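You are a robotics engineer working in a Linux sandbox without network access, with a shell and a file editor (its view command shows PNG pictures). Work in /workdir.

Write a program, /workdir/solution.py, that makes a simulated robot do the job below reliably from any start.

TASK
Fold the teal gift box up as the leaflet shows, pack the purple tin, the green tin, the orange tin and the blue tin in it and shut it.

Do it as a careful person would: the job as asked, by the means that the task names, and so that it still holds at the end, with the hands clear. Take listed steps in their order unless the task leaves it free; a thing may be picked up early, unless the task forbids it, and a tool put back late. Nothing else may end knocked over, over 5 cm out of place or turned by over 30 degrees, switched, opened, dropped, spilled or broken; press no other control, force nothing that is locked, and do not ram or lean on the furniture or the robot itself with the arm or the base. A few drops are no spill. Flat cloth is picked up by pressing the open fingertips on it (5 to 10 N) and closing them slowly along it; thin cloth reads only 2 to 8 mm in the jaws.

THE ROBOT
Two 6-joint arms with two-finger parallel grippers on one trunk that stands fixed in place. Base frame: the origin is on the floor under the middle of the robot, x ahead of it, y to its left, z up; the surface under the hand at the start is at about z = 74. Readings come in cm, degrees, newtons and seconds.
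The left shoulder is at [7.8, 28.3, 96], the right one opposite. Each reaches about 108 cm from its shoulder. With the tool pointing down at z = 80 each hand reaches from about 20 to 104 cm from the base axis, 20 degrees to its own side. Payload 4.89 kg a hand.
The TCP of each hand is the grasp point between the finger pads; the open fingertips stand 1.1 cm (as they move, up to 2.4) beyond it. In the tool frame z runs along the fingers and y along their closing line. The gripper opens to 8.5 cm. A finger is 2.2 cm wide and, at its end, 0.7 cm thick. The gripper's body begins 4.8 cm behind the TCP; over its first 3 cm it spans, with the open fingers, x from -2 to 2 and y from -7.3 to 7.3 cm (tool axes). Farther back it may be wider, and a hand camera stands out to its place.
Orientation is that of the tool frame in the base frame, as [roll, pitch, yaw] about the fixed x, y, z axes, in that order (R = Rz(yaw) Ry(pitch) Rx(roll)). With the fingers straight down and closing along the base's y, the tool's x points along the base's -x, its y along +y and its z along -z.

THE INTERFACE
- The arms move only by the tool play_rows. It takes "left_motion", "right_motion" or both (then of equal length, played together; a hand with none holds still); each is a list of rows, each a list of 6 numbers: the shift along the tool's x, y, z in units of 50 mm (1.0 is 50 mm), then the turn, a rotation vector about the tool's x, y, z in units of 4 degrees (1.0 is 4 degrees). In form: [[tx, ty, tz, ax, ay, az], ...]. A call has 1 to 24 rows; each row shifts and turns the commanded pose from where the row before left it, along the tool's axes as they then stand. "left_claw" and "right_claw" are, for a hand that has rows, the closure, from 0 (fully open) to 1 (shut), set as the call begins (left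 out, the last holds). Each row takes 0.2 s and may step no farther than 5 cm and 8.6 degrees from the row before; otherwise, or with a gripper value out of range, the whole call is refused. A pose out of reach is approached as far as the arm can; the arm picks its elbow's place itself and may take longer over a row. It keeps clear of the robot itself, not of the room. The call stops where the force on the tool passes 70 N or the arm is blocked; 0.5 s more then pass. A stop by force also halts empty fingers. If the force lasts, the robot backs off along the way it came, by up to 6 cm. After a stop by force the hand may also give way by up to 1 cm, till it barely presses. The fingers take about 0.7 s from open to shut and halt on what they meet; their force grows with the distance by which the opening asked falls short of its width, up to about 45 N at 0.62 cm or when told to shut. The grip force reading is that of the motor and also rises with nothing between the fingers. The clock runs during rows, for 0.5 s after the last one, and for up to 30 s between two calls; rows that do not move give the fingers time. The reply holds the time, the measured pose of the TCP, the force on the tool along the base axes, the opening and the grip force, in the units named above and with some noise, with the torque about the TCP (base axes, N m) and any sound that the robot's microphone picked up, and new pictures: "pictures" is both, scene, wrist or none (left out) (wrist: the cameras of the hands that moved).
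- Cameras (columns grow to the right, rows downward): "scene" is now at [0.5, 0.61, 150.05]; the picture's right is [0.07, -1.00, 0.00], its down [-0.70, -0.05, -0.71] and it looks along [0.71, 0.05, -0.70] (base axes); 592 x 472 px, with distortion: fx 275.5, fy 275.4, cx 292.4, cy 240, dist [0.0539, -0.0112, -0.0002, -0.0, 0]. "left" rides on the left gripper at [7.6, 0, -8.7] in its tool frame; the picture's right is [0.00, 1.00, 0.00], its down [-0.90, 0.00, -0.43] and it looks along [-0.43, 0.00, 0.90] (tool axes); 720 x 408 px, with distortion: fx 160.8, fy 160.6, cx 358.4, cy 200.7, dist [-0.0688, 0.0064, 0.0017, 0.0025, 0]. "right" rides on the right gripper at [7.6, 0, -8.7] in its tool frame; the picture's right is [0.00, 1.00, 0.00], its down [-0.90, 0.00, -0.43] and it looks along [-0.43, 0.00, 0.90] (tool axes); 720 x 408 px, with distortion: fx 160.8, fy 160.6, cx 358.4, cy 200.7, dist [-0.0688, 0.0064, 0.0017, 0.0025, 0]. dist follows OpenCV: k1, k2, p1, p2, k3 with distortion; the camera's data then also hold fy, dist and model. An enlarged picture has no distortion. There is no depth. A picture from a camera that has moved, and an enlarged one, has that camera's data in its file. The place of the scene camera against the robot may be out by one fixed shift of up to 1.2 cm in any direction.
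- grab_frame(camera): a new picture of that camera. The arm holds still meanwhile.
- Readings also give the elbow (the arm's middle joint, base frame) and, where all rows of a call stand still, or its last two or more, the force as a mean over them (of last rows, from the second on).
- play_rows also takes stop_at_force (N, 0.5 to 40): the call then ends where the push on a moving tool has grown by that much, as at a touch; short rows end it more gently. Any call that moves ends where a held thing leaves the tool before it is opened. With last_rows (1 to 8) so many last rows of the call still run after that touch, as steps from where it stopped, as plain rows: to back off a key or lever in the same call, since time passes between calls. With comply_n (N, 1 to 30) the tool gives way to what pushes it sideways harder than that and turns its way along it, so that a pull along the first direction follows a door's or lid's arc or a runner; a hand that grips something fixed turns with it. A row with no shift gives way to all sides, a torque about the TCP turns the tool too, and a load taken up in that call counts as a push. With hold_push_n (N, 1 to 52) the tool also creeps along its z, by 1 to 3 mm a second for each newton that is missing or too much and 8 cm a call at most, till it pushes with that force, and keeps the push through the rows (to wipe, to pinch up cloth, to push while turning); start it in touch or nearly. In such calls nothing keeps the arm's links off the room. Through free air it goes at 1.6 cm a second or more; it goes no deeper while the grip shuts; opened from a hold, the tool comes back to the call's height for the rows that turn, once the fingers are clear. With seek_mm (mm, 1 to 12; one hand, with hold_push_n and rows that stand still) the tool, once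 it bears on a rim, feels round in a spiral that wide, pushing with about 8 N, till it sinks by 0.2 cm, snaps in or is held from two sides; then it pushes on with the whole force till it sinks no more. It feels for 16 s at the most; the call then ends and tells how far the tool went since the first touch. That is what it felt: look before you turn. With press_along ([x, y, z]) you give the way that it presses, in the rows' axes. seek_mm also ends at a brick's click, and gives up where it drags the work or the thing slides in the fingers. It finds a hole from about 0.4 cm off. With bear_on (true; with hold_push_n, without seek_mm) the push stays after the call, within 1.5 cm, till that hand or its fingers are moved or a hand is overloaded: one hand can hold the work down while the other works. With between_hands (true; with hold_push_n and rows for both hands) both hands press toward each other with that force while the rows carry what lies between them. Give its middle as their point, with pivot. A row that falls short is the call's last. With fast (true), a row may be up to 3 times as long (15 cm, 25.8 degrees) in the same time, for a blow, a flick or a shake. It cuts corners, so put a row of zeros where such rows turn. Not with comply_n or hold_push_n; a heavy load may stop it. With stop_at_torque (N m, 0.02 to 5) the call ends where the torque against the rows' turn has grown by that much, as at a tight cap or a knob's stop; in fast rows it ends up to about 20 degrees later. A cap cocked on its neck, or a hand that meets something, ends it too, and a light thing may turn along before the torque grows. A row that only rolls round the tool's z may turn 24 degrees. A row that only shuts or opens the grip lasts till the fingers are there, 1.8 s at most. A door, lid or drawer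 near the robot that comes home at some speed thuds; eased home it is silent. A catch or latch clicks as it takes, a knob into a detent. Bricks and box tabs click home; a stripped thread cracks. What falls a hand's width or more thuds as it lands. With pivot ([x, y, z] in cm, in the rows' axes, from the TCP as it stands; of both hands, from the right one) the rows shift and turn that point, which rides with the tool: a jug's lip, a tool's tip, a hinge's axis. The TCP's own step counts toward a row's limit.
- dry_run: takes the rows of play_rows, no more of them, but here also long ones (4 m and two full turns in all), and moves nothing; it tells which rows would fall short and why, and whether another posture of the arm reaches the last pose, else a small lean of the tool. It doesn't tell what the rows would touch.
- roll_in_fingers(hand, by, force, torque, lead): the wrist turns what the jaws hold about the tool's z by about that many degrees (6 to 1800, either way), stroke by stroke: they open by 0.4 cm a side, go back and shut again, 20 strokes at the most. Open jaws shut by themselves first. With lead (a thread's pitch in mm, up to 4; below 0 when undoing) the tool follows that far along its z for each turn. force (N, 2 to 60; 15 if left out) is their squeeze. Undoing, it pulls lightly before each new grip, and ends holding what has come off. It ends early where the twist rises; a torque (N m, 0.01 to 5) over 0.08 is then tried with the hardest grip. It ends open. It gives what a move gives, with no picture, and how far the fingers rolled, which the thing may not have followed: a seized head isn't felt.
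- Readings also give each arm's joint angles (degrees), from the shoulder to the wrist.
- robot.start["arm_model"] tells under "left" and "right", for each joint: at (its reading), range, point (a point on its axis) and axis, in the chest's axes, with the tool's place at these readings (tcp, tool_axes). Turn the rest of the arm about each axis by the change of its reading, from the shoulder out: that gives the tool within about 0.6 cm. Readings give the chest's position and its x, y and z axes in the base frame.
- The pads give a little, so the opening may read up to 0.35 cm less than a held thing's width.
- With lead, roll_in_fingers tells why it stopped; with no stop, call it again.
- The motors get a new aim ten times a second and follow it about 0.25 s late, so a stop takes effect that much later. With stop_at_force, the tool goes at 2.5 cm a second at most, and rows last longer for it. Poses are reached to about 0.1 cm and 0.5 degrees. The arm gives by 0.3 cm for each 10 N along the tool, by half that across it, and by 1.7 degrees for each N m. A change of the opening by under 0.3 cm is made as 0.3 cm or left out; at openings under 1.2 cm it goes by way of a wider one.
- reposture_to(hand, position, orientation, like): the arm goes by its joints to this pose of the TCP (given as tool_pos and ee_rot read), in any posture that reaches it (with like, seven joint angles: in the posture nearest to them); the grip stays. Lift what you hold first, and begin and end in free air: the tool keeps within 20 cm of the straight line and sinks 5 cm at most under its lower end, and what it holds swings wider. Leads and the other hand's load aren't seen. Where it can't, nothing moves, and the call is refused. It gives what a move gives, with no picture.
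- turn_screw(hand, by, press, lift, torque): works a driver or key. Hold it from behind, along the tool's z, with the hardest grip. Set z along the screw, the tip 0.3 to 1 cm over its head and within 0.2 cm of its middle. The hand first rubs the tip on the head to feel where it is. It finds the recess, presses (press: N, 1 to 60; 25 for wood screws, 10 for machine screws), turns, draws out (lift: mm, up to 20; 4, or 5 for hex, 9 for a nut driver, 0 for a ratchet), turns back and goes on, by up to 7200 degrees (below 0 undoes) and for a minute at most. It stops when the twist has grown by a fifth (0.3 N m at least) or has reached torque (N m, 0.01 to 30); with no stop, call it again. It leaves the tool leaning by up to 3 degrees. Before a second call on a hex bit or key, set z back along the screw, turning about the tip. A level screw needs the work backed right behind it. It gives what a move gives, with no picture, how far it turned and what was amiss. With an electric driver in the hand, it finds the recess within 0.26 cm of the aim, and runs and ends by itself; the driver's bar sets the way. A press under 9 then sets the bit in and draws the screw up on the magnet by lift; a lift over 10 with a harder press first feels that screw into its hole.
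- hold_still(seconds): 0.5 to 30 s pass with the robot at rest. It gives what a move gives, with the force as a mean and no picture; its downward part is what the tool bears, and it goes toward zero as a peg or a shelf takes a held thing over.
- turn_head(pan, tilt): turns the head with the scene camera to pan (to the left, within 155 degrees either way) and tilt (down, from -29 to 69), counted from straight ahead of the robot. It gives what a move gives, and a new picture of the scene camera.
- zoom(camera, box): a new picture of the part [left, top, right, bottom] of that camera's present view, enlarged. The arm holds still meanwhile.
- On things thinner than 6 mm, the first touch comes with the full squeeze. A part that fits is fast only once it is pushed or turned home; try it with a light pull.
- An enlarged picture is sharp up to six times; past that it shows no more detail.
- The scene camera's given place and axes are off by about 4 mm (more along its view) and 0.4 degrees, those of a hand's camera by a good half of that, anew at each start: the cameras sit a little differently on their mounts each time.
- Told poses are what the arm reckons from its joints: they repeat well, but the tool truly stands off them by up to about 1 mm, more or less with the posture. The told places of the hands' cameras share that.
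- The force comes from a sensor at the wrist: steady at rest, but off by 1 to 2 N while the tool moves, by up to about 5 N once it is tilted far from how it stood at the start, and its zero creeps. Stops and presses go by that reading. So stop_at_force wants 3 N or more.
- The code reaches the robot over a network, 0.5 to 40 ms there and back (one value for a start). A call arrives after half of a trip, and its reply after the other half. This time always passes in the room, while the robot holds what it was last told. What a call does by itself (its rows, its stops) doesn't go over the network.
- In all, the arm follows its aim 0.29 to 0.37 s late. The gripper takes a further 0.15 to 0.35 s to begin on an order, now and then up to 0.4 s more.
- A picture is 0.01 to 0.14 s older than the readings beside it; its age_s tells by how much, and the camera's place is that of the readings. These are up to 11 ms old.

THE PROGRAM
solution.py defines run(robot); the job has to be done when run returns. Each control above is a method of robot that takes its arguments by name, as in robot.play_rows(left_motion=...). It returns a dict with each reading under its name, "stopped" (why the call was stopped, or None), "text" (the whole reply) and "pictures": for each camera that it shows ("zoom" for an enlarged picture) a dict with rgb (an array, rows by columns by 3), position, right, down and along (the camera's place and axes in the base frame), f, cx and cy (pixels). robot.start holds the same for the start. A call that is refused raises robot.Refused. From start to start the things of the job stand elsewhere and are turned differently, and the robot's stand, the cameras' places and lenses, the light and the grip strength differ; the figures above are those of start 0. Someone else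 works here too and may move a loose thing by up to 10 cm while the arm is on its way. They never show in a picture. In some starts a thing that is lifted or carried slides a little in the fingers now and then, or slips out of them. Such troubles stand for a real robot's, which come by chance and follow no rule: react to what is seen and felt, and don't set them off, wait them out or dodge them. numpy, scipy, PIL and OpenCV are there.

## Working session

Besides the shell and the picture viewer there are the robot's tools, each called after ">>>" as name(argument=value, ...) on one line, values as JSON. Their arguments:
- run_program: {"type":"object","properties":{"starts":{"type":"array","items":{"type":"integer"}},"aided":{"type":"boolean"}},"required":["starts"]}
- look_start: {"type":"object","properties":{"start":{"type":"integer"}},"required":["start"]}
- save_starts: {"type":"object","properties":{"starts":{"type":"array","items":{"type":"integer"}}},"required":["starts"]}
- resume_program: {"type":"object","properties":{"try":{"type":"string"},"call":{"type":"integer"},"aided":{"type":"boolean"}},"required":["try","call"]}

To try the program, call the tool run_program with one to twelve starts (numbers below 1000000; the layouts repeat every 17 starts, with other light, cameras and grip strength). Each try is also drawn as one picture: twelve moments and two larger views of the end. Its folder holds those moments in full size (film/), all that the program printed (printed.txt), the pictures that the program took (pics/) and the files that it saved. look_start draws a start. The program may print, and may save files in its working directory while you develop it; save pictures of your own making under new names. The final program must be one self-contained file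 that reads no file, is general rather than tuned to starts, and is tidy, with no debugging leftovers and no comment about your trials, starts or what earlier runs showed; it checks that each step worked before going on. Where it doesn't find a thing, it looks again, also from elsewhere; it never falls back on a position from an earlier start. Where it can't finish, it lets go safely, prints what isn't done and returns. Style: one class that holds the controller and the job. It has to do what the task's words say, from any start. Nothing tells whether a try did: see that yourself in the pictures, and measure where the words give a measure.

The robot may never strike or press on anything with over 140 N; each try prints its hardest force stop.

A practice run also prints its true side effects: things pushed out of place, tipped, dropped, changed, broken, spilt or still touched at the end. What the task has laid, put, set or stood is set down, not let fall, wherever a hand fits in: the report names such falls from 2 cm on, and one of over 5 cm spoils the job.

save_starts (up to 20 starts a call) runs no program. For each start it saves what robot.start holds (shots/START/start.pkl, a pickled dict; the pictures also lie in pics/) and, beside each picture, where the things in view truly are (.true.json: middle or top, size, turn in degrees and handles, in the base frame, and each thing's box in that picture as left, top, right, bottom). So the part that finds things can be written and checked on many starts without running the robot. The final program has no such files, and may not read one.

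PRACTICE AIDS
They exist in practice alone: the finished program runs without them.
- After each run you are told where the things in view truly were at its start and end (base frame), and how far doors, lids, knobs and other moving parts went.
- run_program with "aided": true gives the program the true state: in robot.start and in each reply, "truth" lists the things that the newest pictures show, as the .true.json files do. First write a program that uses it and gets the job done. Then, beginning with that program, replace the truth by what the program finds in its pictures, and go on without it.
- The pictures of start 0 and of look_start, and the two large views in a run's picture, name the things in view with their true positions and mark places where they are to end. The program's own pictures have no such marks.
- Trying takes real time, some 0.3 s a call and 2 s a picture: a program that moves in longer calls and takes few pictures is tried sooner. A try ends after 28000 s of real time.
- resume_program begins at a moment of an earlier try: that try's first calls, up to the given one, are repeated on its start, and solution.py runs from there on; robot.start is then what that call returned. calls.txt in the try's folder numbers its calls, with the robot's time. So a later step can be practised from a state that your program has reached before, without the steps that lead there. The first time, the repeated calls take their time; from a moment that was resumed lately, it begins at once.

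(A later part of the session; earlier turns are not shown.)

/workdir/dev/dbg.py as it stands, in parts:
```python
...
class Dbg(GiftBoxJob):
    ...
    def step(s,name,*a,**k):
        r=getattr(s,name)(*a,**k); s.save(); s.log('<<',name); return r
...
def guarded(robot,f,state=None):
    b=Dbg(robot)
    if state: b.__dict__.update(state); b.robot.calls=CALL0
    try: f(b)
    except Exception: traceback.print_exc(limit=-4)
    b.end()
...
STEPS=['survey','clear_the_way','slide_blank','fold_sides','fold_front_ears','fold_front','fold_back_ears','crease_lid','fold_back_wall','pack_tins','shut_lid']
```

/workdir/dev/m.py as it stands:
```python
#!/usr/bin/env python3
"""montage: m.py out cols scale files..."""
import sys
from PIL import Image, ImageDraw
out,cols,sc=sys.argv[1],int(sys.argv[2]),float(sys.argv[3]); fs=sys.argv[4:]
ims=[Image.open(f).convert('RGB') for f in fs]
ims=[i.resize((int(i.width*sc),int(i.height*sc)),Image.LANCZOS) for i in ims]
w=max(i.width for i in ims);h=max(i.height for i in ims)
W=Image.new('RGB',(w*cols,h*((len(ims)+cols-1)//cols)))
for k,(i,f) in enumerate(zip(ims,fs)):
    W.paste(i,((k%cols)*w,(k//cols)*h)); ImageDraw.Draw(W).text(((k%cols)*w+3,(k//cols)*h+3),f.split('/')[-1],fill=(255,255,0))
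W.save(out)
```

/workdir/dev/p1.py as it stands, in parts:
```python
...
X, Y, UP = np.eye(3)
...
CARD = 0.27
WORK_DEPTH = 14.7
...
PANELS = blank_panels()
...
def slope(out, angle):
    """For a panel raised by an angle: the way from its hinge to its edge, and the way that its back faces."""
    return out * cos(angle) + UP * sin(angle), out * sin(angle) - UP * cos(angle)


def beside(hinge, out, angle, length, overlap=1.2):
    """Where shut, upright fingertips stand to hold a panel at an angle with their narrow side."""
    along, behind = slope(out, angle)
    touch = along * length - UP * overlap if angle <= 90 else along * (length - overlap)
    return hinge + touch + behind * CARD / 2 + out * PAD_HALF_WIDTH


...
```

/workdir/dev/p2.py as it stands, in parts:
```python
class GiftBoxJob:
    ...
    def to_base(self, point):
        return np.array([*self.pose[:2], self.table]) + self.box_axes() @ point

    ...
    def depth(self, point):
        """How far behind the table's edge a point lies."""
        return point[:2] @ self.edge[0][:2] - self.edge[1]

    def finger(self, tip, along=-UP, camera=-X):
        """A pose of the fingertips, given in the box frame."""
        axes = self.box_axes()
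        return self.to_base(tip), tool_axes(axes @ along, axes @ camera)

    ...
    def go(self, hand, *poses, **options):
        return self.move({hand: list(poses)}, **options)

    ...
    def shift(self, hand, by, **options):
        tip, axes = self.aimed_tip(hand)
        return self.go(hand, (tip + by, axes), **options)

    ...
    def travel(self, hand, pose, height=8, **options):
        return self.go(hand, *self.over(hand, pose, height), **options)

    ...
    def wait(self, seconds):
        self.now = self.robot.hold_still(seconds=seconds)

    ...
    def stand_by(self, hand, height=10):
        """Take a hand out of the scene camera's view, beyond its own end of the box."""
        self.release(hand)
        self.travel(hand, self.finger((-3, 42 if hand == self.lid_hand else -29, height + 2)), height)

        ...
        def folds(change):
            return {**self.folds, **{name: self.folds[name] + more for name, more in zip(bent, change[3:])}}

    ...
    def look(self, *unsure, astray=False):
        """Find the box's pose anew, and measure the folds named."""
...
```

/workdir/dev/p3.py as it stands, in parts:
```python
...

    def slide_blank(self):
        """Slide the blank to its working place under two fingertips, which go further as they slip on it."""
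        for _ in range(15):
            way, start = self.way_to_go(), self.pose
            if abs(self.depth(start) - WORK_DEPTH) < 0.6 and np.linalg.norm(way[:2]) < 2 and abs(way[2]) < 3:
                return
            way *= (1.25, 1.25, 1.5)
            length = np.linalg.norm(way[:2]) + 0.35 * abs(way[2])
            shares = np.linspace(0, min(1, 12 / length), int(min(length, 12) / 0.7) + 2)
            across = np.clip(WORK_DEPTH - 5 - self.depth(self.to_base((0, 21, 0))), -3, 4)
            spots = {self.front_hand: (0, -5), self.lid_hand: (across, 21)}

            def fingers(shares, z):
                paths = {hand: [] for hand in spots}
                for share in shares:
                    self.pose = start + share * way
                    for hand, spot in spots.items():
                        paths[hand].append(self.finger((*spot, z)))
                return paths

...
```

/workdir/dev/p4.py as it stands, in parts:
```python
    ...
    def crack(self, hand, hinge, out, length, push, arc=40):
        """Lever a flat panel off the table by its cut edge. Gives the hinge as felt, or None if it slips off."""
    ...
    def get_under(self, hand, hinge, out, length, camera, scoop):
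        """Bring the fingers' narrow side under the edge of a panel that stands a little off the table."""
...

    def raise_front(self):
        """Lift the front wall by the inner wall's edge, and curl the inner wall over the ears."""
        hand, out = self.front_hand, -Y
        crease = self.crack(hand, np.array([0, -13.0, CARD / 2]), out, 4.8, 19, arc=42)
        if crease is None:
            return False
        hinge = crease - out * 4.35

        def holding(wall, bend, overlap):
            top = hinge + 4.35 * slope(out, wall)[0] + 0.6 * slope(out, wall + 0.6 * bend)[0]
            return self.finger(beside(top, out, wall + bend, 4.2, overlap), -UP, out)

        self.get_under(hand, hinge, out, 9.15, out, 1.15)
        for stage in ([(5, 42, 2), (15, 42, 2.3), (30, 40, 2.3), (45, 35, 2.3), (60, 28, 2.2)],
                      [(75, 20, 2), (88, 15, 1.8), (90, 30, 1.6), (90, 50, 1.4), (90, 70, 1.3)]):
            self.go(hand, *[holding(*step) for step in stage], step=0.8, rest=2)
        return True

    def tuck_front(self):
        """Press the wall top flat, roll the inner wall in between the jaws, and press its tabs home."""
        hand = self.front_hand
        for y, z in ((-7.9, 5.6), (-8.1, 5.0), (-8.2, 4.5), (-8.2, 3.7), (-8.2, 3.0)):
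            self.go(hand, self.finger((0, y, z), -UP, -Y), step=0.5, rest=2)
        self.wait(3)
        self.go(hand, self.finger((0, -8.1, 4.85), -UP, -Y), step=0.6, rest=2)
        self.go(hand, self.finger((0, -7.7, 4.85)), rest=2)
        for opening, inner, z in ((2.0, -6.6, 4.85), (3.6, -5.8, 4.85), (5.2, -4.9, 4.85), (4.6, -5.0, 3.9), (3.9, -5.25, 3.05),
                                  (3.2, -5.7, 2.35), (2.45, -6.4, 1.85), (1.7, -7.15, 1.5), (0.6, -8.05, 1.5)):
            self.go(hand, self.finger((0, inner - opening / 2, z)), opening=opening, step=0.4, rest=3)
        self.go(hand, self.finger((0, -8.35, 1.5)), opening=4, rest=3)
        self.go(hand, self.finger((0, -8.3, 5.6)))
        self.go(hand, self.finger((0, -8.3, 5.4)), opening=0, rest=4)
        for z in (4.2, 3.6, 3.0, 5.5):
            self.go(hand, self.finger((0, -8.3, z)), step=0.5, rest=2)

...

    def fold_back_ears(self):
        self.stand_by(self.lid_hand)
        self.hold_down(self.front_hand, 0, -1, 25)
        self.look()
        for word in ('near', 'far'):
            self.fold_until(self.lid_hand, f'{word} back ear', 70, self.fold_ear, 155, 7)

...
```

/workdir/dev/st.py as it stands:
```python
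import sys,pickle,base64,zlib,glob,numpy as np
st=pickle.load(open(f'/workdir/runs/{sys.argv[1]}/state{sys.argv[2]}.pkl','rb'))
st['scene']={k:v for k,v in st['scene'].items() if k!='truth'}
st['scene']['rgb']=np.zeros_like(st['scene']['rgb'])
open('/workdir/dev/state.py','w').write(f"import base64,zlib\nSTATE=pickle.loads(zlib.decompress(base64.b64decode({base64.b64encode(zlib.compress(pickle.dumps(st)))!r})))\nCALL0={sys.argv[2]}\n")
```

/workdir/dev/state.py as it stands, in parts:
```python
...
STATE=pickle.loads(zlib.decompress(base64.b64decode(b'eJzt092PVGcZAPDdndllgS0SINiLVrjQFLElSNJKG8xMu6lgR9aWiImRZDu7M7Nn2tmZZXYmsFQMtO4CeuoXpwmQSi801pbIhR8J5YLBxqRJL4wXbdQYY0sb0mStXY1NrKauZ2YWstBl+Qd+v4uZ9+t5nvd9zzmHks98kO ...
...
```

>>> run_program(starts=[15,16], aided=true)

```text
start 15: the program ran to its end; ended at 271 s after 144 calls; force stops 0; side effects: none; picture: runs/055_start15/film.png
truly, at the start (base frame, cm): teal gift box middle [71.6, -4.7, 74.1], turned 37.0 degrees; purple tin middle [64.9, -29.1, 75.1], turned 61.0 degrees; teal gift box inside top [71.5, -4.5, 74.3], turned 37.0 degrees; green tin middle [91.0, 31.1, 75.1], turned 63.0 degrees; orange tin middle [85.3, -32.2, 75.1], turned -41.0 degrees; blue tin middle [74.8, 23.5, 75.1], turned 157.0 degrees; teal gift box right lid wing middle [66.3, 18.1, 74.1], turned to 0.0 degrees (shut 90.0, open 0.0); teal gift box lid flap middle [53.1, 20.1, 74.1], turned to 0.0 degrees (shut 90.0, open 0.0); teal gift box left front ear middle [69.9, -19.7, 74.1], turned to -0.0 degrees (shut 90.0, open 0.0); teal gift box lid middle [58.9, 12.3, 74.1], turned to -0.0 degrees (shut 90.0, open 0.0); teal gift box right back ear middle [73.4, 10.1, 74.1], turned to 0.0 degrees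 (shut 90.0, open 0.0); teal gift box left side middle [63.3, -10.9, 74.1], turned to 0.0 degrees (shut 90.0, open 0.0); teal gift box inner wall middle [81.0, -17.3, 74.1], turned to 0.0 degrees (shut 90.0, open 0.0); teal gift box wall top middle [79.5, -15.4, 74.1], turned to -0.0 degrees (shut 90.0, open 0.0); teal gift box back wall middle [65.1, 4.0, 74.1], turned to -0.0 degrees (shut 90.0, open 0.0); teal gift box front wall middle [78.1, -13.4, 74.1], turned to -0.0 degrees (shut 90.0, open 0.0)
truly, at the end (base frame, cm): teal gift box middle [71.1, -6.9, 74.2], turned 2.0 degrees; purple tin middle [64.2, -33.0, 75.1], turned 57.0 degrees; teal gift box inside top [71.1, -6.7, 74.3], turned 2.0 degrees; green tin middle [91.0, 31.1, 75.1], turned 63.0 degrees; orange tin middle [85.3, -32.2, 75.1], turned -41.0 degrees; blue tin middle [82.4, 32.9, 75.1], turned 165.0 degrees
truly, parts that move: teal gift box right lid wing turns from 90 (shut) to 0 (open) degrees: 0 at the start, 0 to 0.3 on the way, 0.2 at the end; teal gift box lid flap turns from 90 (shut) to 0 (open) degrees: 0 at the start, 0 to 0.3 on the way, 0.3 at the end; teal gift box left front ear turns from 90 (shut) to 0 (open) degrees: -0 at the start, -0 to -0 on the way, 0 at the end; teal gift box lid turns from 90 (shut) to 0 (open) degrees: -0 at the start, -0 to -0 on the way, 0 at the end; teal gift box right back ear turns from 90 (shut) to 0 (open) degrees: 0 at the start, 0 to 0.1 on the way, 0.1 at the end; teal gift box left side turns from 90 (shut) to 0 (open) degrees: 0 at the start, 0 to 0 on the way, 0 at the end; teal gift box inner wall turns from 90 (shut) to 0 (open) degrees: 0 at the start, 0 to 0 on the way, -0 at the end; teal gift box wall top turns from 90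 (shut) to 0 (open) degrees: -0 at the start, -0 to -0 on the way, -0 at the end
[16 34s] << survey
[30 45s] pick purple [ 65.04 -29.27] ('right', 15) 4.59
[44 66s] pick blue [74.76 23.60] ('left', 15) 4.56
[54 79s] << clear_the_way
[60 94s] look [ 71.43  -5.76 112.90] err[ 0.03 -0.06 -0.10] s0.92 
[66 109s] look [71.54 -6.65 99.57] err[ 0.04 -0.05 -0.43] s0.91 
[72 123s] look [71.34 -6.89 93.31] err[0.04 0.01 0.31] s0.91 
[78 136s] look [71.19 -6.88 92.30] err[-0.01  0.02  0.30] s0.92 
[84 148s] look [71.18 -6.87 92.29] err[-0.02  0.03  0.29] s0.91 
[90 160s] look [71.16 -6.88 92.27] err[0.06 0.02 0.27] s0.92 
[96 172s] look [71.15 -6.89 92.16] err[0.05 0.01 0.16] s0.91 
[102 185s] look [71.15 -6.88 92.18] err[0.05 0.02 0.18] s0.92 
[108 197s] look [71.15 -6.87 92.17] err[0.05 0.03 0.17] s0.91 
[114 209s] look [71.14 -6.87 92.13] err[0.04 0.03 0.13] s0.91 
[120 222s] look [71.11 -6.87 92.07] err[0.01 0.03 0.07] s0.92 
[126 234s] look [71.12 -6.87 92.06] err[0.02 0.03 0.06] s0.92 
[132 246s] look [71.10 -6.87 92.03] err[-0.00  0.03  0.03] s0.92 
[138 258s] look [71.11 -6.86 92.03] err[0.01 0.04 0.03] s0.92 
[144 271s] look [71.10 -6.86 92.03] err[-0.00  0.04  0.03] s0.91 
Traceback (most recent call last):
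  File "solution.py", line 1239, in guarded
    try: f(b)
         ~^^^
  File "solution.py", line 1255, in f
    for n in STEPS: b.step(n)
                    ~~~~~~^^^
  File "solution.py", line 1233, in step
    r=getattr(s,name)(*a,**k); s.save(); s.log('<<',name); return r
  File "solution.py", line 913, in slide_blank
    raise RuntimeError("the blank doesn't slide to its working place")
RuntimeError: the blank doesn't slide to its working place
[144 271s] end

start 16: the program ran to its end; ended at 344 s after 165 calls; force stops 0; side effects: wj box is still touched; wj box inner is still touched; picture: runs/055_start16/film.png
truly, at the start (base frame, cm): teal gift box middle [72.5, 7.2, 74.1], turned 86.0 degrees; purple tin middle [65.1, -11.7, 75.1], turned 47.0 degrees; teal gift box inside top [72.4, 7.2, 74.3], turned 86.0 degrees; green tin middle [89.9, 27.4, 75.1], turned 61.0 degrees; orange tin middle [57.3, -17.6, 75.1], turned 119.0 degrees; blue tin middle [104.9, 23.8, 75.1], turned 132.0 degrees; teal gift box right back ear middle [62.6, 18.3, 74.1], turned to 0.0 degrees (shut 90.0, open 0.0); teal gift box right lid wing middle [51.9, 18.2, 74.1], turned to 0.0 degrees (shut 90.0, open 0.0); teal gift box left side middle [71.7, -3.1, 74.1], turned to 0.0 degrees (shut 90.0, open 0.0); teal gift box right side middle [73.3, 17.5, 74.1], turned to 0.0 degrees (shut 90.0, open 0.0); teal gift box left back ear middle [61.0, -2.2, 74.1], turned to 0.0 degrees (shut 90.0, open 0.0); teal gift box left front ear middle [82.7, -3.9, 74.1], turned to -0.0 degrees (shut 90.0, open 0.0); teal gift box back wall middle [61.7, 8.0, 74.1], turned to -0.0 degrees (shut 90.0, open 0.0); teal gift box lid middle [51.5, 8.9, 74.1],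 turned to -0.0 degrees (shut 90.0, open 0.0); teal gift box left lid wing middle [50.5, -0.5, 74.1], turned to 0.0 degrees (shut 90.0, open 0.0); teal gift box right front ear middle [84.3, 16.6, 74.1], turned to -0.0 degrees (shut 90.0, open 0.0)
truly, at the end (base frame, cm): teal gift box middle [65.1, 6.5, 74.1], turned 133.0 degrees; purple tin middle [47.5, -29.8, 75.1], turned 37.0 degrees; teal gift box inside top [65.0, 6.4, 74.3], turned 133.0 degrees; green tin middle [89.9, 27.4, 75.1], turned 61.0 degrees; orange tin middle [39.2, -27.0, 75.1], turned 119.0 degrees; blue tin middle [104.9, 23.8, 75.1], turned 132.0 degrees; teal gift box inner wall middle [72.3, 13.2, 79.2], turned to 19.4 degrees (shut 90.0, open 0.0); teal gift box wall top middle [73.5, 14.4, 77.5], turned to 73.3 degrees (shut 90.0, open 0.0); teal gift box back wall middle [57.3, -0.9, 74.2], turned to 0.5 degrees (shut 90.0, open 0.0); teal gift box front wall middle [72.6, 13.5, 75.7], turned to 45.1 degrees (shut 90.0, open 0.0); teal gift box right front ear middle [67.2, 16.3, 76.6], turned to 92.7 degrees (shut 90.0, open 0.0); teal gift box left front ear middle [75.0, 8.1, 76.5], turned to 91.2 degrees (shut 90.0, open 0.0); teal gift box right back ear middle [51.5, 5.2, 76.3], turned to -0.5 degrees (shut 90.0, open 0.0); teal gift box left back ear middle [63.2, -7.2, 76.2], turned to -7.3 degrees (shut 90.0, open 0.0); teal gift box left side middle [70.9, 0.4, 76.3], turned to 85.2 degrees (shut 90.0, open 0.0); teal gift box right side middle [59.4, 12.6, 76.3], turned to 83.7 degrees (shut 90.0, open 0.0)
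truly, parts that move: teal gift box right back ear turns from 90 (shut) to 0 (open) degrees: 0 at the start, -13.4 to 0.4 on the way, -0.5 at the end; teal gift box right lid wing turns from 90 (shut) to 0 (open) degrees: 0 at the start, 0 to 0.3 on the way, 0.2 at the end; teal gift box left side turns from 90 (shut) to 0 (open) degrees: 0 at the start, 0 to 143.1 on the way, 85.2 at the end; teal gift box right side turns from 90 (shut) to 0 (open) degrees: 0 at the start, 0 to 140.8 on the way, 83.7 at the end; teal gift box left back ear turns from 90 (shut) to 0 (open) degrees: 0 at the start, -20 to 0.3 on the way, -7.3 at the end; teal gift box left front ear turns from 90 (shut) to 0 (open) degrees: -0 at the start, -20 to 158.6 on the way, 91.2 at the end; teal gift box back wall turns from 90 (shut) to 0 (open) degrees: -0 at the start, -0 to 0.6 on the way, 0.5 at the end; teal gift box lid turns from 90 (shut) to 0 (open) degrees: -0 at the start, -0.5 to -0 on the way, -0.5 at the end
317s]     tuck_front l tip [-0.02 -7.80  4.92] F [-0.07 -0.39  2.26] w0.00 nS84 fS85 nFe88 fFe90 FW77 WT73 IW24 fBe-7
[150 319s]     tuck_front l tip [ 0.03 -7.67  4.92] F [-0.03 -0.70  1.48] w2.00 nS84 fS85 nFe93 fFe90 FW83 WT71 IW24 fBe-7
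[151 320s]     tuck_front l tip [ 0.02 -7.68  4.87] F [-0.56 -0.28  1.61] w3.60 nS84 fS85 nFe92 fFe90 FW83 WT71 IW26 fBe-7
[152 322s]     tuck_front l tip [-0.03 -7.54  4.88] F [ 0.82 -0.53  1.31] w5.20 nS84 fS85 nFe92 fFe90 FW83 WT71 IW26 fBe-7
[153 324s]     tuck_front l tip [-0.03 -7.30  3.98] F [-0.58 -0.12  2.62] w4.60 nS87 fS87 nFe91 fFe91 FW83 WT76 IW33 fBe-7
[154 325s]     tuck_front l tip [-0.01 -7.26  3.13] F [ 0.66 -0.10  2.64] w3.92 nS89 fS89 nFe89 fFe89 FW85 WT86 IW35 fBe-7
[155 327s]     tuck_front l tip [-0.01 -7.32  2.48] F [0.85 0.75 3.51] w3.00 nS90 fS90 nFe91 fFe90 FW88 WT96 IW37 fBe-7
[156 329s]     tuck_front l tip [-0.02 -7.56  2.03] F [0.96 2.19 5.08] w2.45 nS90 fS90 nFe90 fFe90 FW88 WT98 IW49 fBe-7
[157 331s]     tuck_front l tip [-0.03 -7.83  1.77] F [0.25 6.56 8.29] w2.00 nS90 fS90 nFe90 fFe90 FW88 WT97 IW61 fBe-7
[158 332s]     tuck_front l tip [-0.01 -7.92  1.82] F [-2.50 13.24 10.35] w1.80 nS90 fS90 nFe90 fFe90 FW88 WT89 IW72 fBe-7
[159 334s]     tuck_front l tip [-0.02 -8.36  1.54] F [1.19 1.92 1.85] w4.05 nS89 fS89 nFe89 fFe89 FW88 WT90 IW61 fBe-7
[161 337s]     tuck_front l tip [-0.01 -8.78  5.88] F [-2.69 -6.22  8.21] w1.12 nS84 fS85 nFe89 fFe89 FW49 WT64 IW22 fBe-7
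[162 339s]     tuck_front l tip [-0.02 -8.99  4.85] F [ -3.75 -11.40  11.45] w1.20 nS84 fS85 nFe89 fFe89 FW36 WT89 IW16 fBe-7
[163 340s]     tuck_front l tip [-0.03 -9.05  4.26] F [ -2.13 -12.32  10.63] w1.27 nS84 fS85 nFe89 fFe89 FW30 WT99 IW18 fBe-7
[164 342s]     tuck_front l tip [-0.03 -9.12  3.73] F [ -1.77 -14.13  11.82] w1.32 nS86 fS87 nFe94 fFe92 FW24 WT107 IW19 fBe-7
[165 344s]     tuck_front l tip [-0.01 -8.64  5.85] F [-0.45 -4.71  5.04] w0.88 nS84 fS85 nFe93 fFe91 FW45 WT73 IW19 fBe-7
Traceback (most recent call last):
  File "solution.py", line 1239, in guarded
    try: f(b)
         ~^^^
  File "solution.py", line 1255, in f
    for n in STEPS: b.step(n)
                    ~~~~~~^^^
  File "solution.py", line 1233, in step
    r=getattr(s,name)(*a,**k); s.save(); s.log('<<',name); return r
  File "solution.py", line 1068, in fold_front
    raise RuntimeError("the inner wall's tabs didn't click home")
RuntimeError: the inner wall's tabs didn't click home
[165 344s] end nS84 fS85 nFe93 fFe91 FW45 WT73 IW19 fBe-7
```

```bash
cd /workdir/runs; sed -n '5,36p' 055_start16/printed.txt | cut -c1-170
```

```text
[61 99s] look [ 70.34   7.47 188.90] err[-0.06  0.07 -0.10] s0.92 
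[67 116s] look [ 68.21   7.37 202.81] err[-0.09  0.07 -0.19] s0.89 
[73 132s] look [ 66.39   6.96 214.88] err[-0.01  0.06 -0.12] s0.88 
[79 148s] look [ 65.18   6.70 221.83] err[-0.02 -0.00 -0.17] s0.89 
[85 162s] look [ 64.84   6.76 223.72] err[-0.06  0.06 -0.28] s0.90 
[85 162s] << slide_blank
[90 175s] look [ 64.89   6.78 223.71] err[-0.01  0.08 -0.29] s0.86 
[94 185s] crack felt -0.12 F [12.21 -0.68  4.46]
[101 205s] held 8 F [7.85 0.24 6.68] fS143 fFe-20 fBe-20
[105 211s] look [ 64.82   6.91 224.14] err[-0.08  0.01  0.14] s0.81 fS85/85 fFe0/-7 fBe0/-7
[110 223s] crack felt -0.36 F [-13.32  -2.35   4.23]
[116 242s] held 8 F [-4.50  0.92  8.39] nS141 fS85 nFe-13 fFe-7 nBe-13 fBe-7
[120 247s] look [ 65.15   6.58 223.23] err[-0.05  0.08  0.23] s0.82 nS82/84 fS85/85 fFe0/-7 fBe0/-7
[120 247s] << fold_sides
[123 258s] held 3 F [-0.47  0.55 -0.45] nS84 fS81 fFe158 fBe-7
[126 263s] look [ 65.14   6.59 223.27] err[-0.06  0.09  0.27] s0.84 nS82/84 fS82/81 fFe93/91 fBe0/-7
[129 274s] held 3 F [ 0.82 -0.65  0.76] nS80 fS81 nFe161 fFe91 fBe-7
[132 279s] look [ 65.14   6.61 223.31] err[-0.06  0.11  0.31] s0.70 nS82/80 fS81/81 nFe93/93 fFe93/91 fBe0/-7
[132 279s] << fold_front_ears
[137 289s] crack felt -0.23 F [-0.23 -9.25  5.77]
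[142 302s]     tuck_front l tip [ 0.07 -7.92  5.88] F [0.11 0.06 6.48] w0.00 nS79 fS80 nFe97 fFe97 FW92 WT24 IW35 fBe-7
[143 304s]     tuck_front l tip [ 0.07 -8.04  5.52] F [-0.75  1.34 10.70] w0.00 nS79 fS80 nFe97 fFe97 FW92 WT31 IW37 fBe-7
[144 305s]     tuck_front l tip [ 0.10 -8.17  5.18] F [-0.09  2.43 13.22] w0.00 nS80 fS80 nFe94 fFe94 FW88 WT44 IW41 fBe-7
[145 307s]     tuck_front l tip [ 0.08 -8.28  4.78] F [-2.66  0.47 22.56] w0.00 nS85 fS85 nFe92 fFe91 FW84 WT71 IW27 fBe-7
[146 308s]     tuck_front l tip [ 0.10 -8.34  4.51] F [-5.10  0.36 31.06] w0.00 nS90 fS90 nFe89 fFe89 FW82 WT93 IW14 fBe-7
[147 312s] held 3 F [-4.92  0.50 31.31] nS90 fS90 nFe89 fFe89 FW82 WT94 IW14 fBe-7
[148 314s]     tuck_front l tip [ 0.00 -8.11  4.84] F [ 0.92 -0.82  1.65] w0.00 nS85 fS85 nFe90 fFe90 FW84 WT74 IW20 fBe-7
[149 317s]     tuck_front l tip [-0.02 -7.80  4.92] F [-0.07 -0.39  2.26] w0.00 nS84 fS85 nFe88 fFe90 FW77 WT73 IW24 fBe-7
[150 319s]     tuck_front l tip [ 0.03 -7.67  4.92] F [-0.03 -0.70  1.48] w2.00 nS84 fS85 nFe93 fFe90 FW83 WT71 IW24 fBe-7
[151 320s]     tuck_front l tip [ 0.02 -7.68  4.87] F [-0.56 -0.28  1.61] w3.60 nS84 fS85 nFe92 fFe90 FW83 WT71 IW26 fBe-7
[152 322s]     tuck_front l tip [-0.03 -7.54  4.88] F [ 0.82 -0.53  1.31] w5.20 nS84 fS85 nFe92 fFe90 FW83 WT71 IW26 fBe-7
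[153 324s]     tuck_front l tip [-0.03 -7.30  3.98] F [-0.58 -0.12  2.62] w4.60 nS87 fS87 nFe91 fFe91 FW83 WT76 IW33 fBe-7
```

```bash
cd /workdir/dev; python3 - <<'E'
s=open('p3.py').read()
a=s.index("            if abs(self.depth(start) - WORK_DEPTH)"); b=s.index("            def fingers(shares, z):")
s=s[:a]+'''            if -0.7 < self.depth(self.to_base((0, 23, 0))) - self.depth(start) < 1.6:
                way[2] = 0
                if abs(self.depth(start) - WORK_DEPTH) < 0.55 and np.linalg.norm(way) < 2.5:
                    return
            way *= (1.25, 1.25, 1.4)
            length = np.linalg.norm(way[:2]) + 0.42 * abs(way[2])
            shares = np.linspace(0, min(1, 12 / length), int(min(length, 12) / 0.7) + 2)
            spots = {hand: self.sliding_spot(ends) for hand, ends in
                     ((self.front_hand, (-11, -5)), (self.lid_hand, (26, 21, 16)))}

'''+s[b:]
s=s.replace('''    def slide_blank(self):''','''    def sliding_spot(self, places):
        """The first of some places along the blank where a finger has the table under it."""
        for y in places:
            x = np.clip(10 - self.depth(self.to_base((0, y, 0))), -3, 4)
            if self.depth(self.to_base((x, y, 0))) > 2.5:
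                break
        return x, y

    def slide_blank(self):''').replace("np.clip(10 - self.depth","np.clip(WORK_DEPTH - self.depth")
open('p3.py','w').write(s)
s=open('p4.py').read()
a=s.index("    def tuck_front(self):"); b=s.index("    def fold_back_ears")
s=s[:a]+'''    def catch_front(self):
        """Push a front wall that has sprung back, with the inner wall curled on it, up against the ears again."""
        hand = self.front_hand
        self.travel(hand, self.on_inner_wall(15, 60, 1.3), 10, opening=0)
        self.go(hand, *[self.on_inner_wall(*step, 1.3) for step in ((45, 75), (70, 75), (90, 75))], step=0.8, rest=2)

    def roll_inner_wall(self):
        """Flatten the wall top, then pinch the inner wall in from its very foot, so that its tabs ride into the slots."""
        hand = self.front_hand
        self.go(hand, *[self.finger((0, y, z), -UP, -Y) for y, z in ((-7.9, 5.6), (-8.2, 4.5), (-8.2, 2.9))], step=0.3, rest=2)
        self.wait(3)
        self.go(hand, self.finger((0, -8.1, 4.85), -UP, -Y), self.finger((0, -7.7, 4.85)), step=0.6)
        for opening, inner, z in ((2.6, -6.3, 4.85), (5.2, -4.9, 4.85), (4.6, -4.9, 3.2), (4.0, -4.9, 1.5), (4.0, -4.9, 0.45),
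                                  (3.1, -5.8, 0.45), (2.3, -6.6, 0.45), (1.6, -7.3, 0.5), (0.3, -8.2, 0.6)):
            self.go(hand, self.finger((0, inner - opening / 2, z)), opening=opening, step=0.4, rest=3)
        flat = self.now[f'{hand}_width'] < 1.15
        self.shift(hand, 0, opening=4.5, rest=3)
        self.shift(hand, 8 * UP)
        return flat

    def press_tabs_home(self):
        hand = self.front_hand
        self.travel(hand, self.finger((0, -8.35, 5.4)), 7, opening=0, rest=3)
        self.go(hand, self.finger((0, -8.35, 3.0)), step=0.3, rest=4)
        self.go(hand, self.finger((0, -8.35, 6)), step=1)

    def fold_front(self):
        chain = ('front wall', 'wall top', 'inner wall')
        for _ in range(6):
            if self.folds['front wall'] > 20:
                self.catch_front()
            elif not self.raise_front():
                self.stand_by(self.front_hand)
                self.look()
                continue
            self.heard = ''
            if self.roll_inner_wall():
                self.press_tabs_home()
            self.stand_by(self.front_hand)
            if self.heard.count('click') >= 2:
                self.folds.update({name: 90.0 for name in PANELS if name in chain or name.endswith(('side', 'front ear'))})
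                self.look()
                return
            self.folds.update(zip(chain, (50.0, 60.0, 35.0)))
            self.look(*chain)
        raise RuntimeError("the inner wall's tabs don't click home")

'''+s[b:]
a=s.index("    def raise_front(self):"); b=s.index("    def catch_front")
s=s[:a]+'''    def on_inner_wall(self, wall, bend, overlap):
        """The fingers' pose behind the inner wall, for the front wall's angle and the bend above it."""
        top = np.array([0, -8.65, CARD / 2]) + 4.35 * slope(-Y, wall)[0] + 0.6 * slope(-Y, wall + 0.6 * bend)[0]
        return self.finger(beside(top, -Y, wall + bend, 4.2, overlap), -UP, -Y)

    def raise_front(self):
        """Lift the front wall by the inner wall's edge, and curl the inner wall over the ears."""
        hand = self.front_hand
        if self.crack(hand, np.array([0, -13.0, CARD / 2]), -Y, 4.8, 19, arc=42) is None:
            return False
        self.get_under(hand, np.array([0, -8.5, CARD / 2]), -Y, 9.15, -Y, 1.15)
        steps = ((5, 42, 2), (15, 42, 2.3), (30, 40, 2.3), (45, 35, 2.3), (60, 28, 2.2),
                 (75, 20, 2), (88, 15, 1.8), (90, 30, 1.6), (90, 50, 1.4), (90, 70, 1.3))
        self.go(hand, *[self.on_inner_wall(*step) for step in steps], step=0.8, rest=2)
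        return True

'''+s[b:]
open('p4.py','w').write(s)
E
python3 st.py 055_start16 132
cat > r.py <<'E'
def run(robot):
    def f(b):
        b.verbose=('fold_front','shut_lid','raise_lid')
        for n in STEPS[5:]: b.step(n)
    guarded(robot,f,STATE)
E
./mk.sh p1.py p2.py p3.py p4.py dbg.py state.py r.py
```

```text
(no output)
```

>>> resume_program(try="055_start16", call=132, aided=true)

```text
start 16: the program ran to its end; ended at 472 s after 84 calls; force stops 1, the hardest at 70 N; side effects: wj box lid is still touched; picture: runs/056_start16/film.png
truly, at the start (base frame, cm): teal gift box middle [72.5, 7.2, 74.1], turned 86.0 degrees; purple tin middle [65.1, -11.7, 75.1], turned 47.0 degrees; teal gift box inside top [72.4, 7.2, 74.3], turned 86.0 degrees; green tin middle [89.9, 27.4, 75.1], turned 61.0 degrees; orange tin middle [57.3, -17.6, 75.1], turned 119.0 degrees; blue tin middle [104.9, 23.8, 75.1], turned 132.0 degrees; teal gift box right back ear middle [62.6, 18.3, 74.1], turned to 0.0 degrees (shut 90.0, open 0.0); teal gift box right lid wing middle [51.9, 18.2, 74.1], turned to 0.0 degrees (shut 90.0, open 0.0); teal gift box left side middle [71.7, -3.1, 74.1], turned to 0.0 degrees (shut 90.0, open 0.0); teal gift box right side middle [73.3, 17.5, 74.1], turned to 0.0 degrees (shut 90.0, open 0.0); teal gift box left back ear middle [61.0, -2.2, 74.1], turned to 0.0 degrees (shut 90.0, open 0.0); teal gift box left front ear middle [82.7, -3.9, 74.1], turned to -0.0 degrees (shut 90.0, open 0.0); teal gift box back wall middle [61.7, 8.0, 74.1], turned to -0.0 degrees (shut 90.0, open 0.0); teal gift box lid middle [51.5, 8.9, 74.1], turned to -0.0 degrees (shut 90.0, open 0.0); teal gift box left lid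 wing middle [50.5, -0.5, 74.1], turned to 0.0 degrees (shut 90.0, open 0.0); teal gift box right front ear middle [84.3, 16.6, 74.1], turned to -0.0 degrees (shut 90.0, open 0.0)
truly, at the end (base frame, cm): teal gift box middle [65.6, 6.5, 74.2], turned 134.0 degrees; purple tin middle [47.5, -29.8, 75.1], turned 37.0 degrees; teal gift box inside top [65.5, 6.4, 74.3], turned 134.0 degrees; green tin middle [89.9, 27.4, 75.1], turned 61.0 degrees; orange tin middle [39.2, -27.0, 75.1], turned 119.0 degrees; blue tin middle [104.9, 23.8, 75.1], turned 132.0 degrees; teal gift box lid flap middle [43.4, -15.1, 74.2], turned to 0.1 degrees (shut 90.0, open 0.0); teal gift box lid middle [50.4, -8.2, 74.1], turned to 0.2 degrees (shut 90.0, open 0.0); teal gift box back wall middle [57.8, -1.0, 74.2], turned to -0.2 degrees (shut 90.0, open 0.0); teal gift box right lid wing middle [45.1, -3.1, 75.8], turned to 101.2 degrees (shut 90.0, open 0.0); teal gift box left lid wing middle [55.4, -13.7, 75.8], turned to 100.7 degrees (shut 90.0, open 0.0); teal gift box right back ear middle [55.5, 4.7, 76.3], turned to 86.2 degrees (shut 90.0, open 0.0); teal gift box left back ear middle [63.5, -3.6, 76.3], turned to 85.3 degrees (shut 90.0, open 0.0); teal gift box right side middle [59.9, 12.4, 76.3], turned to 89.0 degrees (shut 90.0, open 0.0); teal gift box left side middle [71.3, 0.6, 76.3], turned to 89.0 degrees (shut 90.0, open 0.0); teal gift box inner wall middle [71.3, 12.1, 76.4], turned to 90.8 degrees (shut 90.0, open 0.0)
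truly, parts that move: teal gift box right back ear turns from 90 (shut) to 0 (open) degrees: 0 at the start, -13.4 to 150.4 on the way, 86.2 at the end; teal gift box right lid wing turns from 90 (shut) to 0 (open) degrees: 0 at the start, 0 to 169.7 on the way, 101.2 at the end; teal gift box left side turns from 90 (shut) to 0 (open) degrees: 0 at the start, 0 to 143.1 on the way, 89 at the end; teal gift box right side turns from 90 (shut) to 0 (open) degrees: 0 at the start, 0 to 140.8 on the way, 89 at the end; teal gift box left back ear turns from 90 (shut) to 0 (open) degrees: 0 at the start, -20 to 148.7 on the way, 85.3 at the end; teal gift box left front ear turns from 90 (shut) to 0 (open) degrees: -0 at the start, -20 to 158.6 on the way, 89.5 at the end; teal gift box back wall turns from 90 (shut) to 0 (open) degrees: -0 at the start, -0.2 to 0.6 on the way, -0.2 at the end; teal gift box lid turns from 90 (shut) to 0 (open) degrees: -0 at the start, -0.5 to 0.3 on the way, 0.2 at the end
d in row 2 (right hand): the held thing left the tool; the comma
[169 357s] look [ 65.11   6.56 223.32] err[-0.09  0.06  0.32] s0.86 nS87/89 fS89/89 nFe90/90 fFe90/90 FW88/89 WT90/88 IW90/91 fBe0/-7
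[172 368s] held 3 F [ 1.39 -0.22  0.74] nS89 fS89 nFe90 fFe90 FW89 WT88 IW91 nBe150 fBe-7
[175 374s] look [ 65.18   6.55 223.34] err[-0.02  0.05  0.34] s0.87 nS87/89 fS89/89 nFe90/90 fFe90/90 FW88/89 WT90/88 IW90/91 nBe88/86 fBe0/-7
[178 386s] held 3 F [-1.02  0.31 -0.22] nS89 fS89 nFe90 fFe90 FW89 WT88 IW91 nBe86 fBe149
[181 391s] look [ 65.21   6.56 223.35] err[-0.09  0.06  0.35] s0.89 nS88/89 fS90/89 nFe90/90 fFe90/90 FW88/89 WT90/88 IW90/91 nBe88/86 fBe88/85
[181 391s] << fold_back_ears
   STOP 182 stopped in row 2 (left hand): the held thing left the tool; the comman
[187 400s] look [ 65.21   6.55 223.34] err[-0.09  0.05  0.34] s0.85 nS87/89 fS90/89 nFe90/90 fFe90/90 FW88/89 WT90/88 IW90/91 nBe88/86 fBe88/85
[192 412s] crack felt -0.18 F [14.85  1.35  6.86]
[196 428s] held 8 F [ 0.40 -0.49  5.46] nS89 fS89 nFe90 fFe90 FW89 WT88 IW91 nBe86 fBe85 fW169
[200 433s] look [ 65.33   6.53 222.69] err[-0.07  0.03 -0.31] s0.85 nS87/89 fS90/89 nFe90/90 fFe90/90 FW88/89 WT90/88 IW90/91 nBe88/86 fBe88/85 fW102/101
[206 446s] crack felt -0.63 F [-13.48   3.97   3.18]
[210 462s] held 8 F [ 1.54 -1.15  5.96] nS89 fS89 nFe90 fFe90 FW89 WT88 IW91 nBe86 fBe85 nW170 fW101
[214 468s] look [ 65.53   6.55 224.31] err[-0.07  0.05  0.31] s0.85 nS87/89 fS90/89 nFe90/90 fFe90/90 FW88/89 WT90/88 IW90/91 nBe88/86 fBe88/85 nW101/101 fW102/101
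   STOP 216 stopped in row 5 (right hand): the force on the tool passed its limit 
Traceback (most recent call last):
  File "solution.py", line 937, in crack
    self.go(hand, pad(length + 1, -down / ARM_STIFFNESS), pad(length - 0.3, -down / ARM_STIFFNESS), step=0.6, rest=2)
    ~~~~~~~^^^^^^^^^^^^^^^^^^^^^^^^^^^^^^^^^^^^^^^^^^^^^^^^^^^^^^^^^^^^^^^^^^^^^^^^^^^^^^^^^^^^^^^^^^^^^^^^^^^^^^^^^^
  File "solution.py", line 529, in go
    return self.move({hand: list(poses)}, **options)
           ~~~~~~~~~^^^^^^^^^^^^^^^^^^^^^^^^^^^^^^^^
  File "solution.py", line 1250, in move
    r=super().move(paths,**k)
  File "solution.py", line 514, in move
    raise RuntimeError(stopped or 'a pose is out of reach')
RuntimeError: stopped in row 5 (right hand): the force on the tool passed its limit at 70 N (the readings are from after the stop); the commanded pose is now the measured one
[216 472s] end nS89 fS89 nFe90 fFe90 FW89 WT88 IW91 nBe86 fBe85 nW101 fW101
```

```bash
cd /workdir/runs; head -n 30 056_start16/printed.txt | sed 's/ *fold_front l//; s/nS.*fFe[0-9]* FW/FW/' | cut -c1-130; tail -n 3 056_start16/calls.txt; cd ../dev; python3 m.py /workdir/pics/a.png 1 1.3 ../runs/056_start16/film/$(ls ../runs/056_start16/film | tail -n 1)
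```

```text
[133 281s] tip [ -0.01 -19.47   0.60] F [ 0.48 -0.08 -0.33] w0.00 nS80 fS81 nFe93 fFe91 fBe-7
[134 284s] tip [  0.06 -18.39  -0.02] F [ 0.17 -2.95  4.82] w0.00 nS80 fS81 nFe93 fFe91 fBe-7
[135 285s] tip [  0.06 -18.19  -0.03] F [  2.45 -12.76   5.07] w0.00 nS80 fS81 nFe93 fFe91 fBe-7
[136 286s] tip [  0.05 -18.12  -0.01] F [  0.46 -18.90   5.84] w0.00 nS80 fS81 nFe93 fFe91 fBe-7
[137 288s] tip [  0.03 -16.36   3.53] F [-0.50 -9.08  5.85] w0.00 nS80 fS81 nFe93 fFe91 WT19 IW36 fBe-7
[137 288s] crack felt -0.23 F [-0.50 -9.08  5.85]
[141 300s] tip [-0.03 -6.70  6.16] F [-1.07 -2.35  4.31] w0.00 FW93 WT27 IW37 fBe-7
[142 304s] tip [ 0.06 -8.40  4.53] F [-5.34  0.90 34.05] w0.00 FW81 WT93 IW13 fBe-7
[143 307s] held 3 F [-4.98  0.75 34.07] FW81 WT95 IW11 fBe-7
[145 312s] tip [ 0.03 -7.68  4.81] F [ 0.41 -1.09  1.21] w2.60 FW85 WT73 IW22 fBe-7
[146 314s] tip [-0.04 -7.64  4.86] F [ 0.50 -0.68  1.13] w5.15 FW85 WT72 IW23 fBe-7
[147 316s] tip [-0.03 -7.28  3.27] F [ 0.53 -0.41  2.53] w4.60 FW86 WT86 IW30 fBe-7
[148 318s] tip [-0.00 -6.93  1.62] F [0.06 0.77 3.13] w4.00 FW88 WT97 IW37 fBe-7
[149 320s] tip [-0.09 -6.89  0.44] F [0.43 2.60 1.62] w4.05 FW88 WT96 IW36 fBe-7
[150 322s] tip [-0.07 -7.19  0.27] F [0.75 6.73 0.04] w3.20 FW88 WT96 IW51 fBe-7
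[151 324s] tip [-0.08 -7.57  0.28] F [ 0.88  7.83 -0.18] w2.45 FW88 WT94 IW65 fBe-7
   STOP 152 stopped in row 4 (left hand): the held thing left the tool; the comman
[154 329s] tip [-0.07 -8.02  0.39] F [-2.51  3.54 -0.50] w1.55 FW89 WT73 IW98 fBe-7
[155 332s] tip [-0.07 -8.31  0.47] F [-0.89  2.10 -0.37] w0.93 FW90 WT71 IW109 fBe-7
[156 334s] tip [-0.07 -8.34  0.58] F [ 0.17  0.17 -0.59] w4.53 FW90 WT76 IW103 fBe-7
[158 337s] tip [ 0.00 -8.32  5.44] F [ 0.52 -0.17  0.06] w0.00 FW90 WT77 IW102 fBe-7
    ['heard: click, click']
[159 340s] tip [ 0.03 -8.29  4.54] F [-4.75  5.01 30.85] w0.00 FW89 WT88 IW91 fBe-7
[162 344s] look [ 65.11   6.58 223.31] err[-0.09  0.08  0.31] s0.84 nS87/89 fS90/89 nFe90/90 fFe90/90 FW88/89 WT90/88 IW90/91 fBe0
[162 344s] << fold_front
   STOP 163 stopped in row 2 (right hand): the held thing left the tool; the comma
[169 357s] look [ 65.11   6.56 223.32] err[-0.09  0.06  0.32] s0.86 nS87/89 fS89/89 nFe90/90 fFe90/90 FW88/89 WT90/88 IW90/91 fBe0
[172 368s] held 3 F [ 1.39 -0.22  0.74] FW89 WT88 IW91 nBe150 fBe-7
[175 374s] look [ 65.18   6.55 223.34] err[-0.02  0.05  0.34] s0.87 nS87/89 fS89/89 nFe90/90 fFe90/90 FW88/89 WT90/88 IW90/91 nBe8
[178 386s] held 3 F [-1.02  0.31 -0.22] FW89 WT88 IW91 nBe86 fBe149
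214 467.8 s zoom
215 471.1 s play_rows
216 472.4 s play_rows
```

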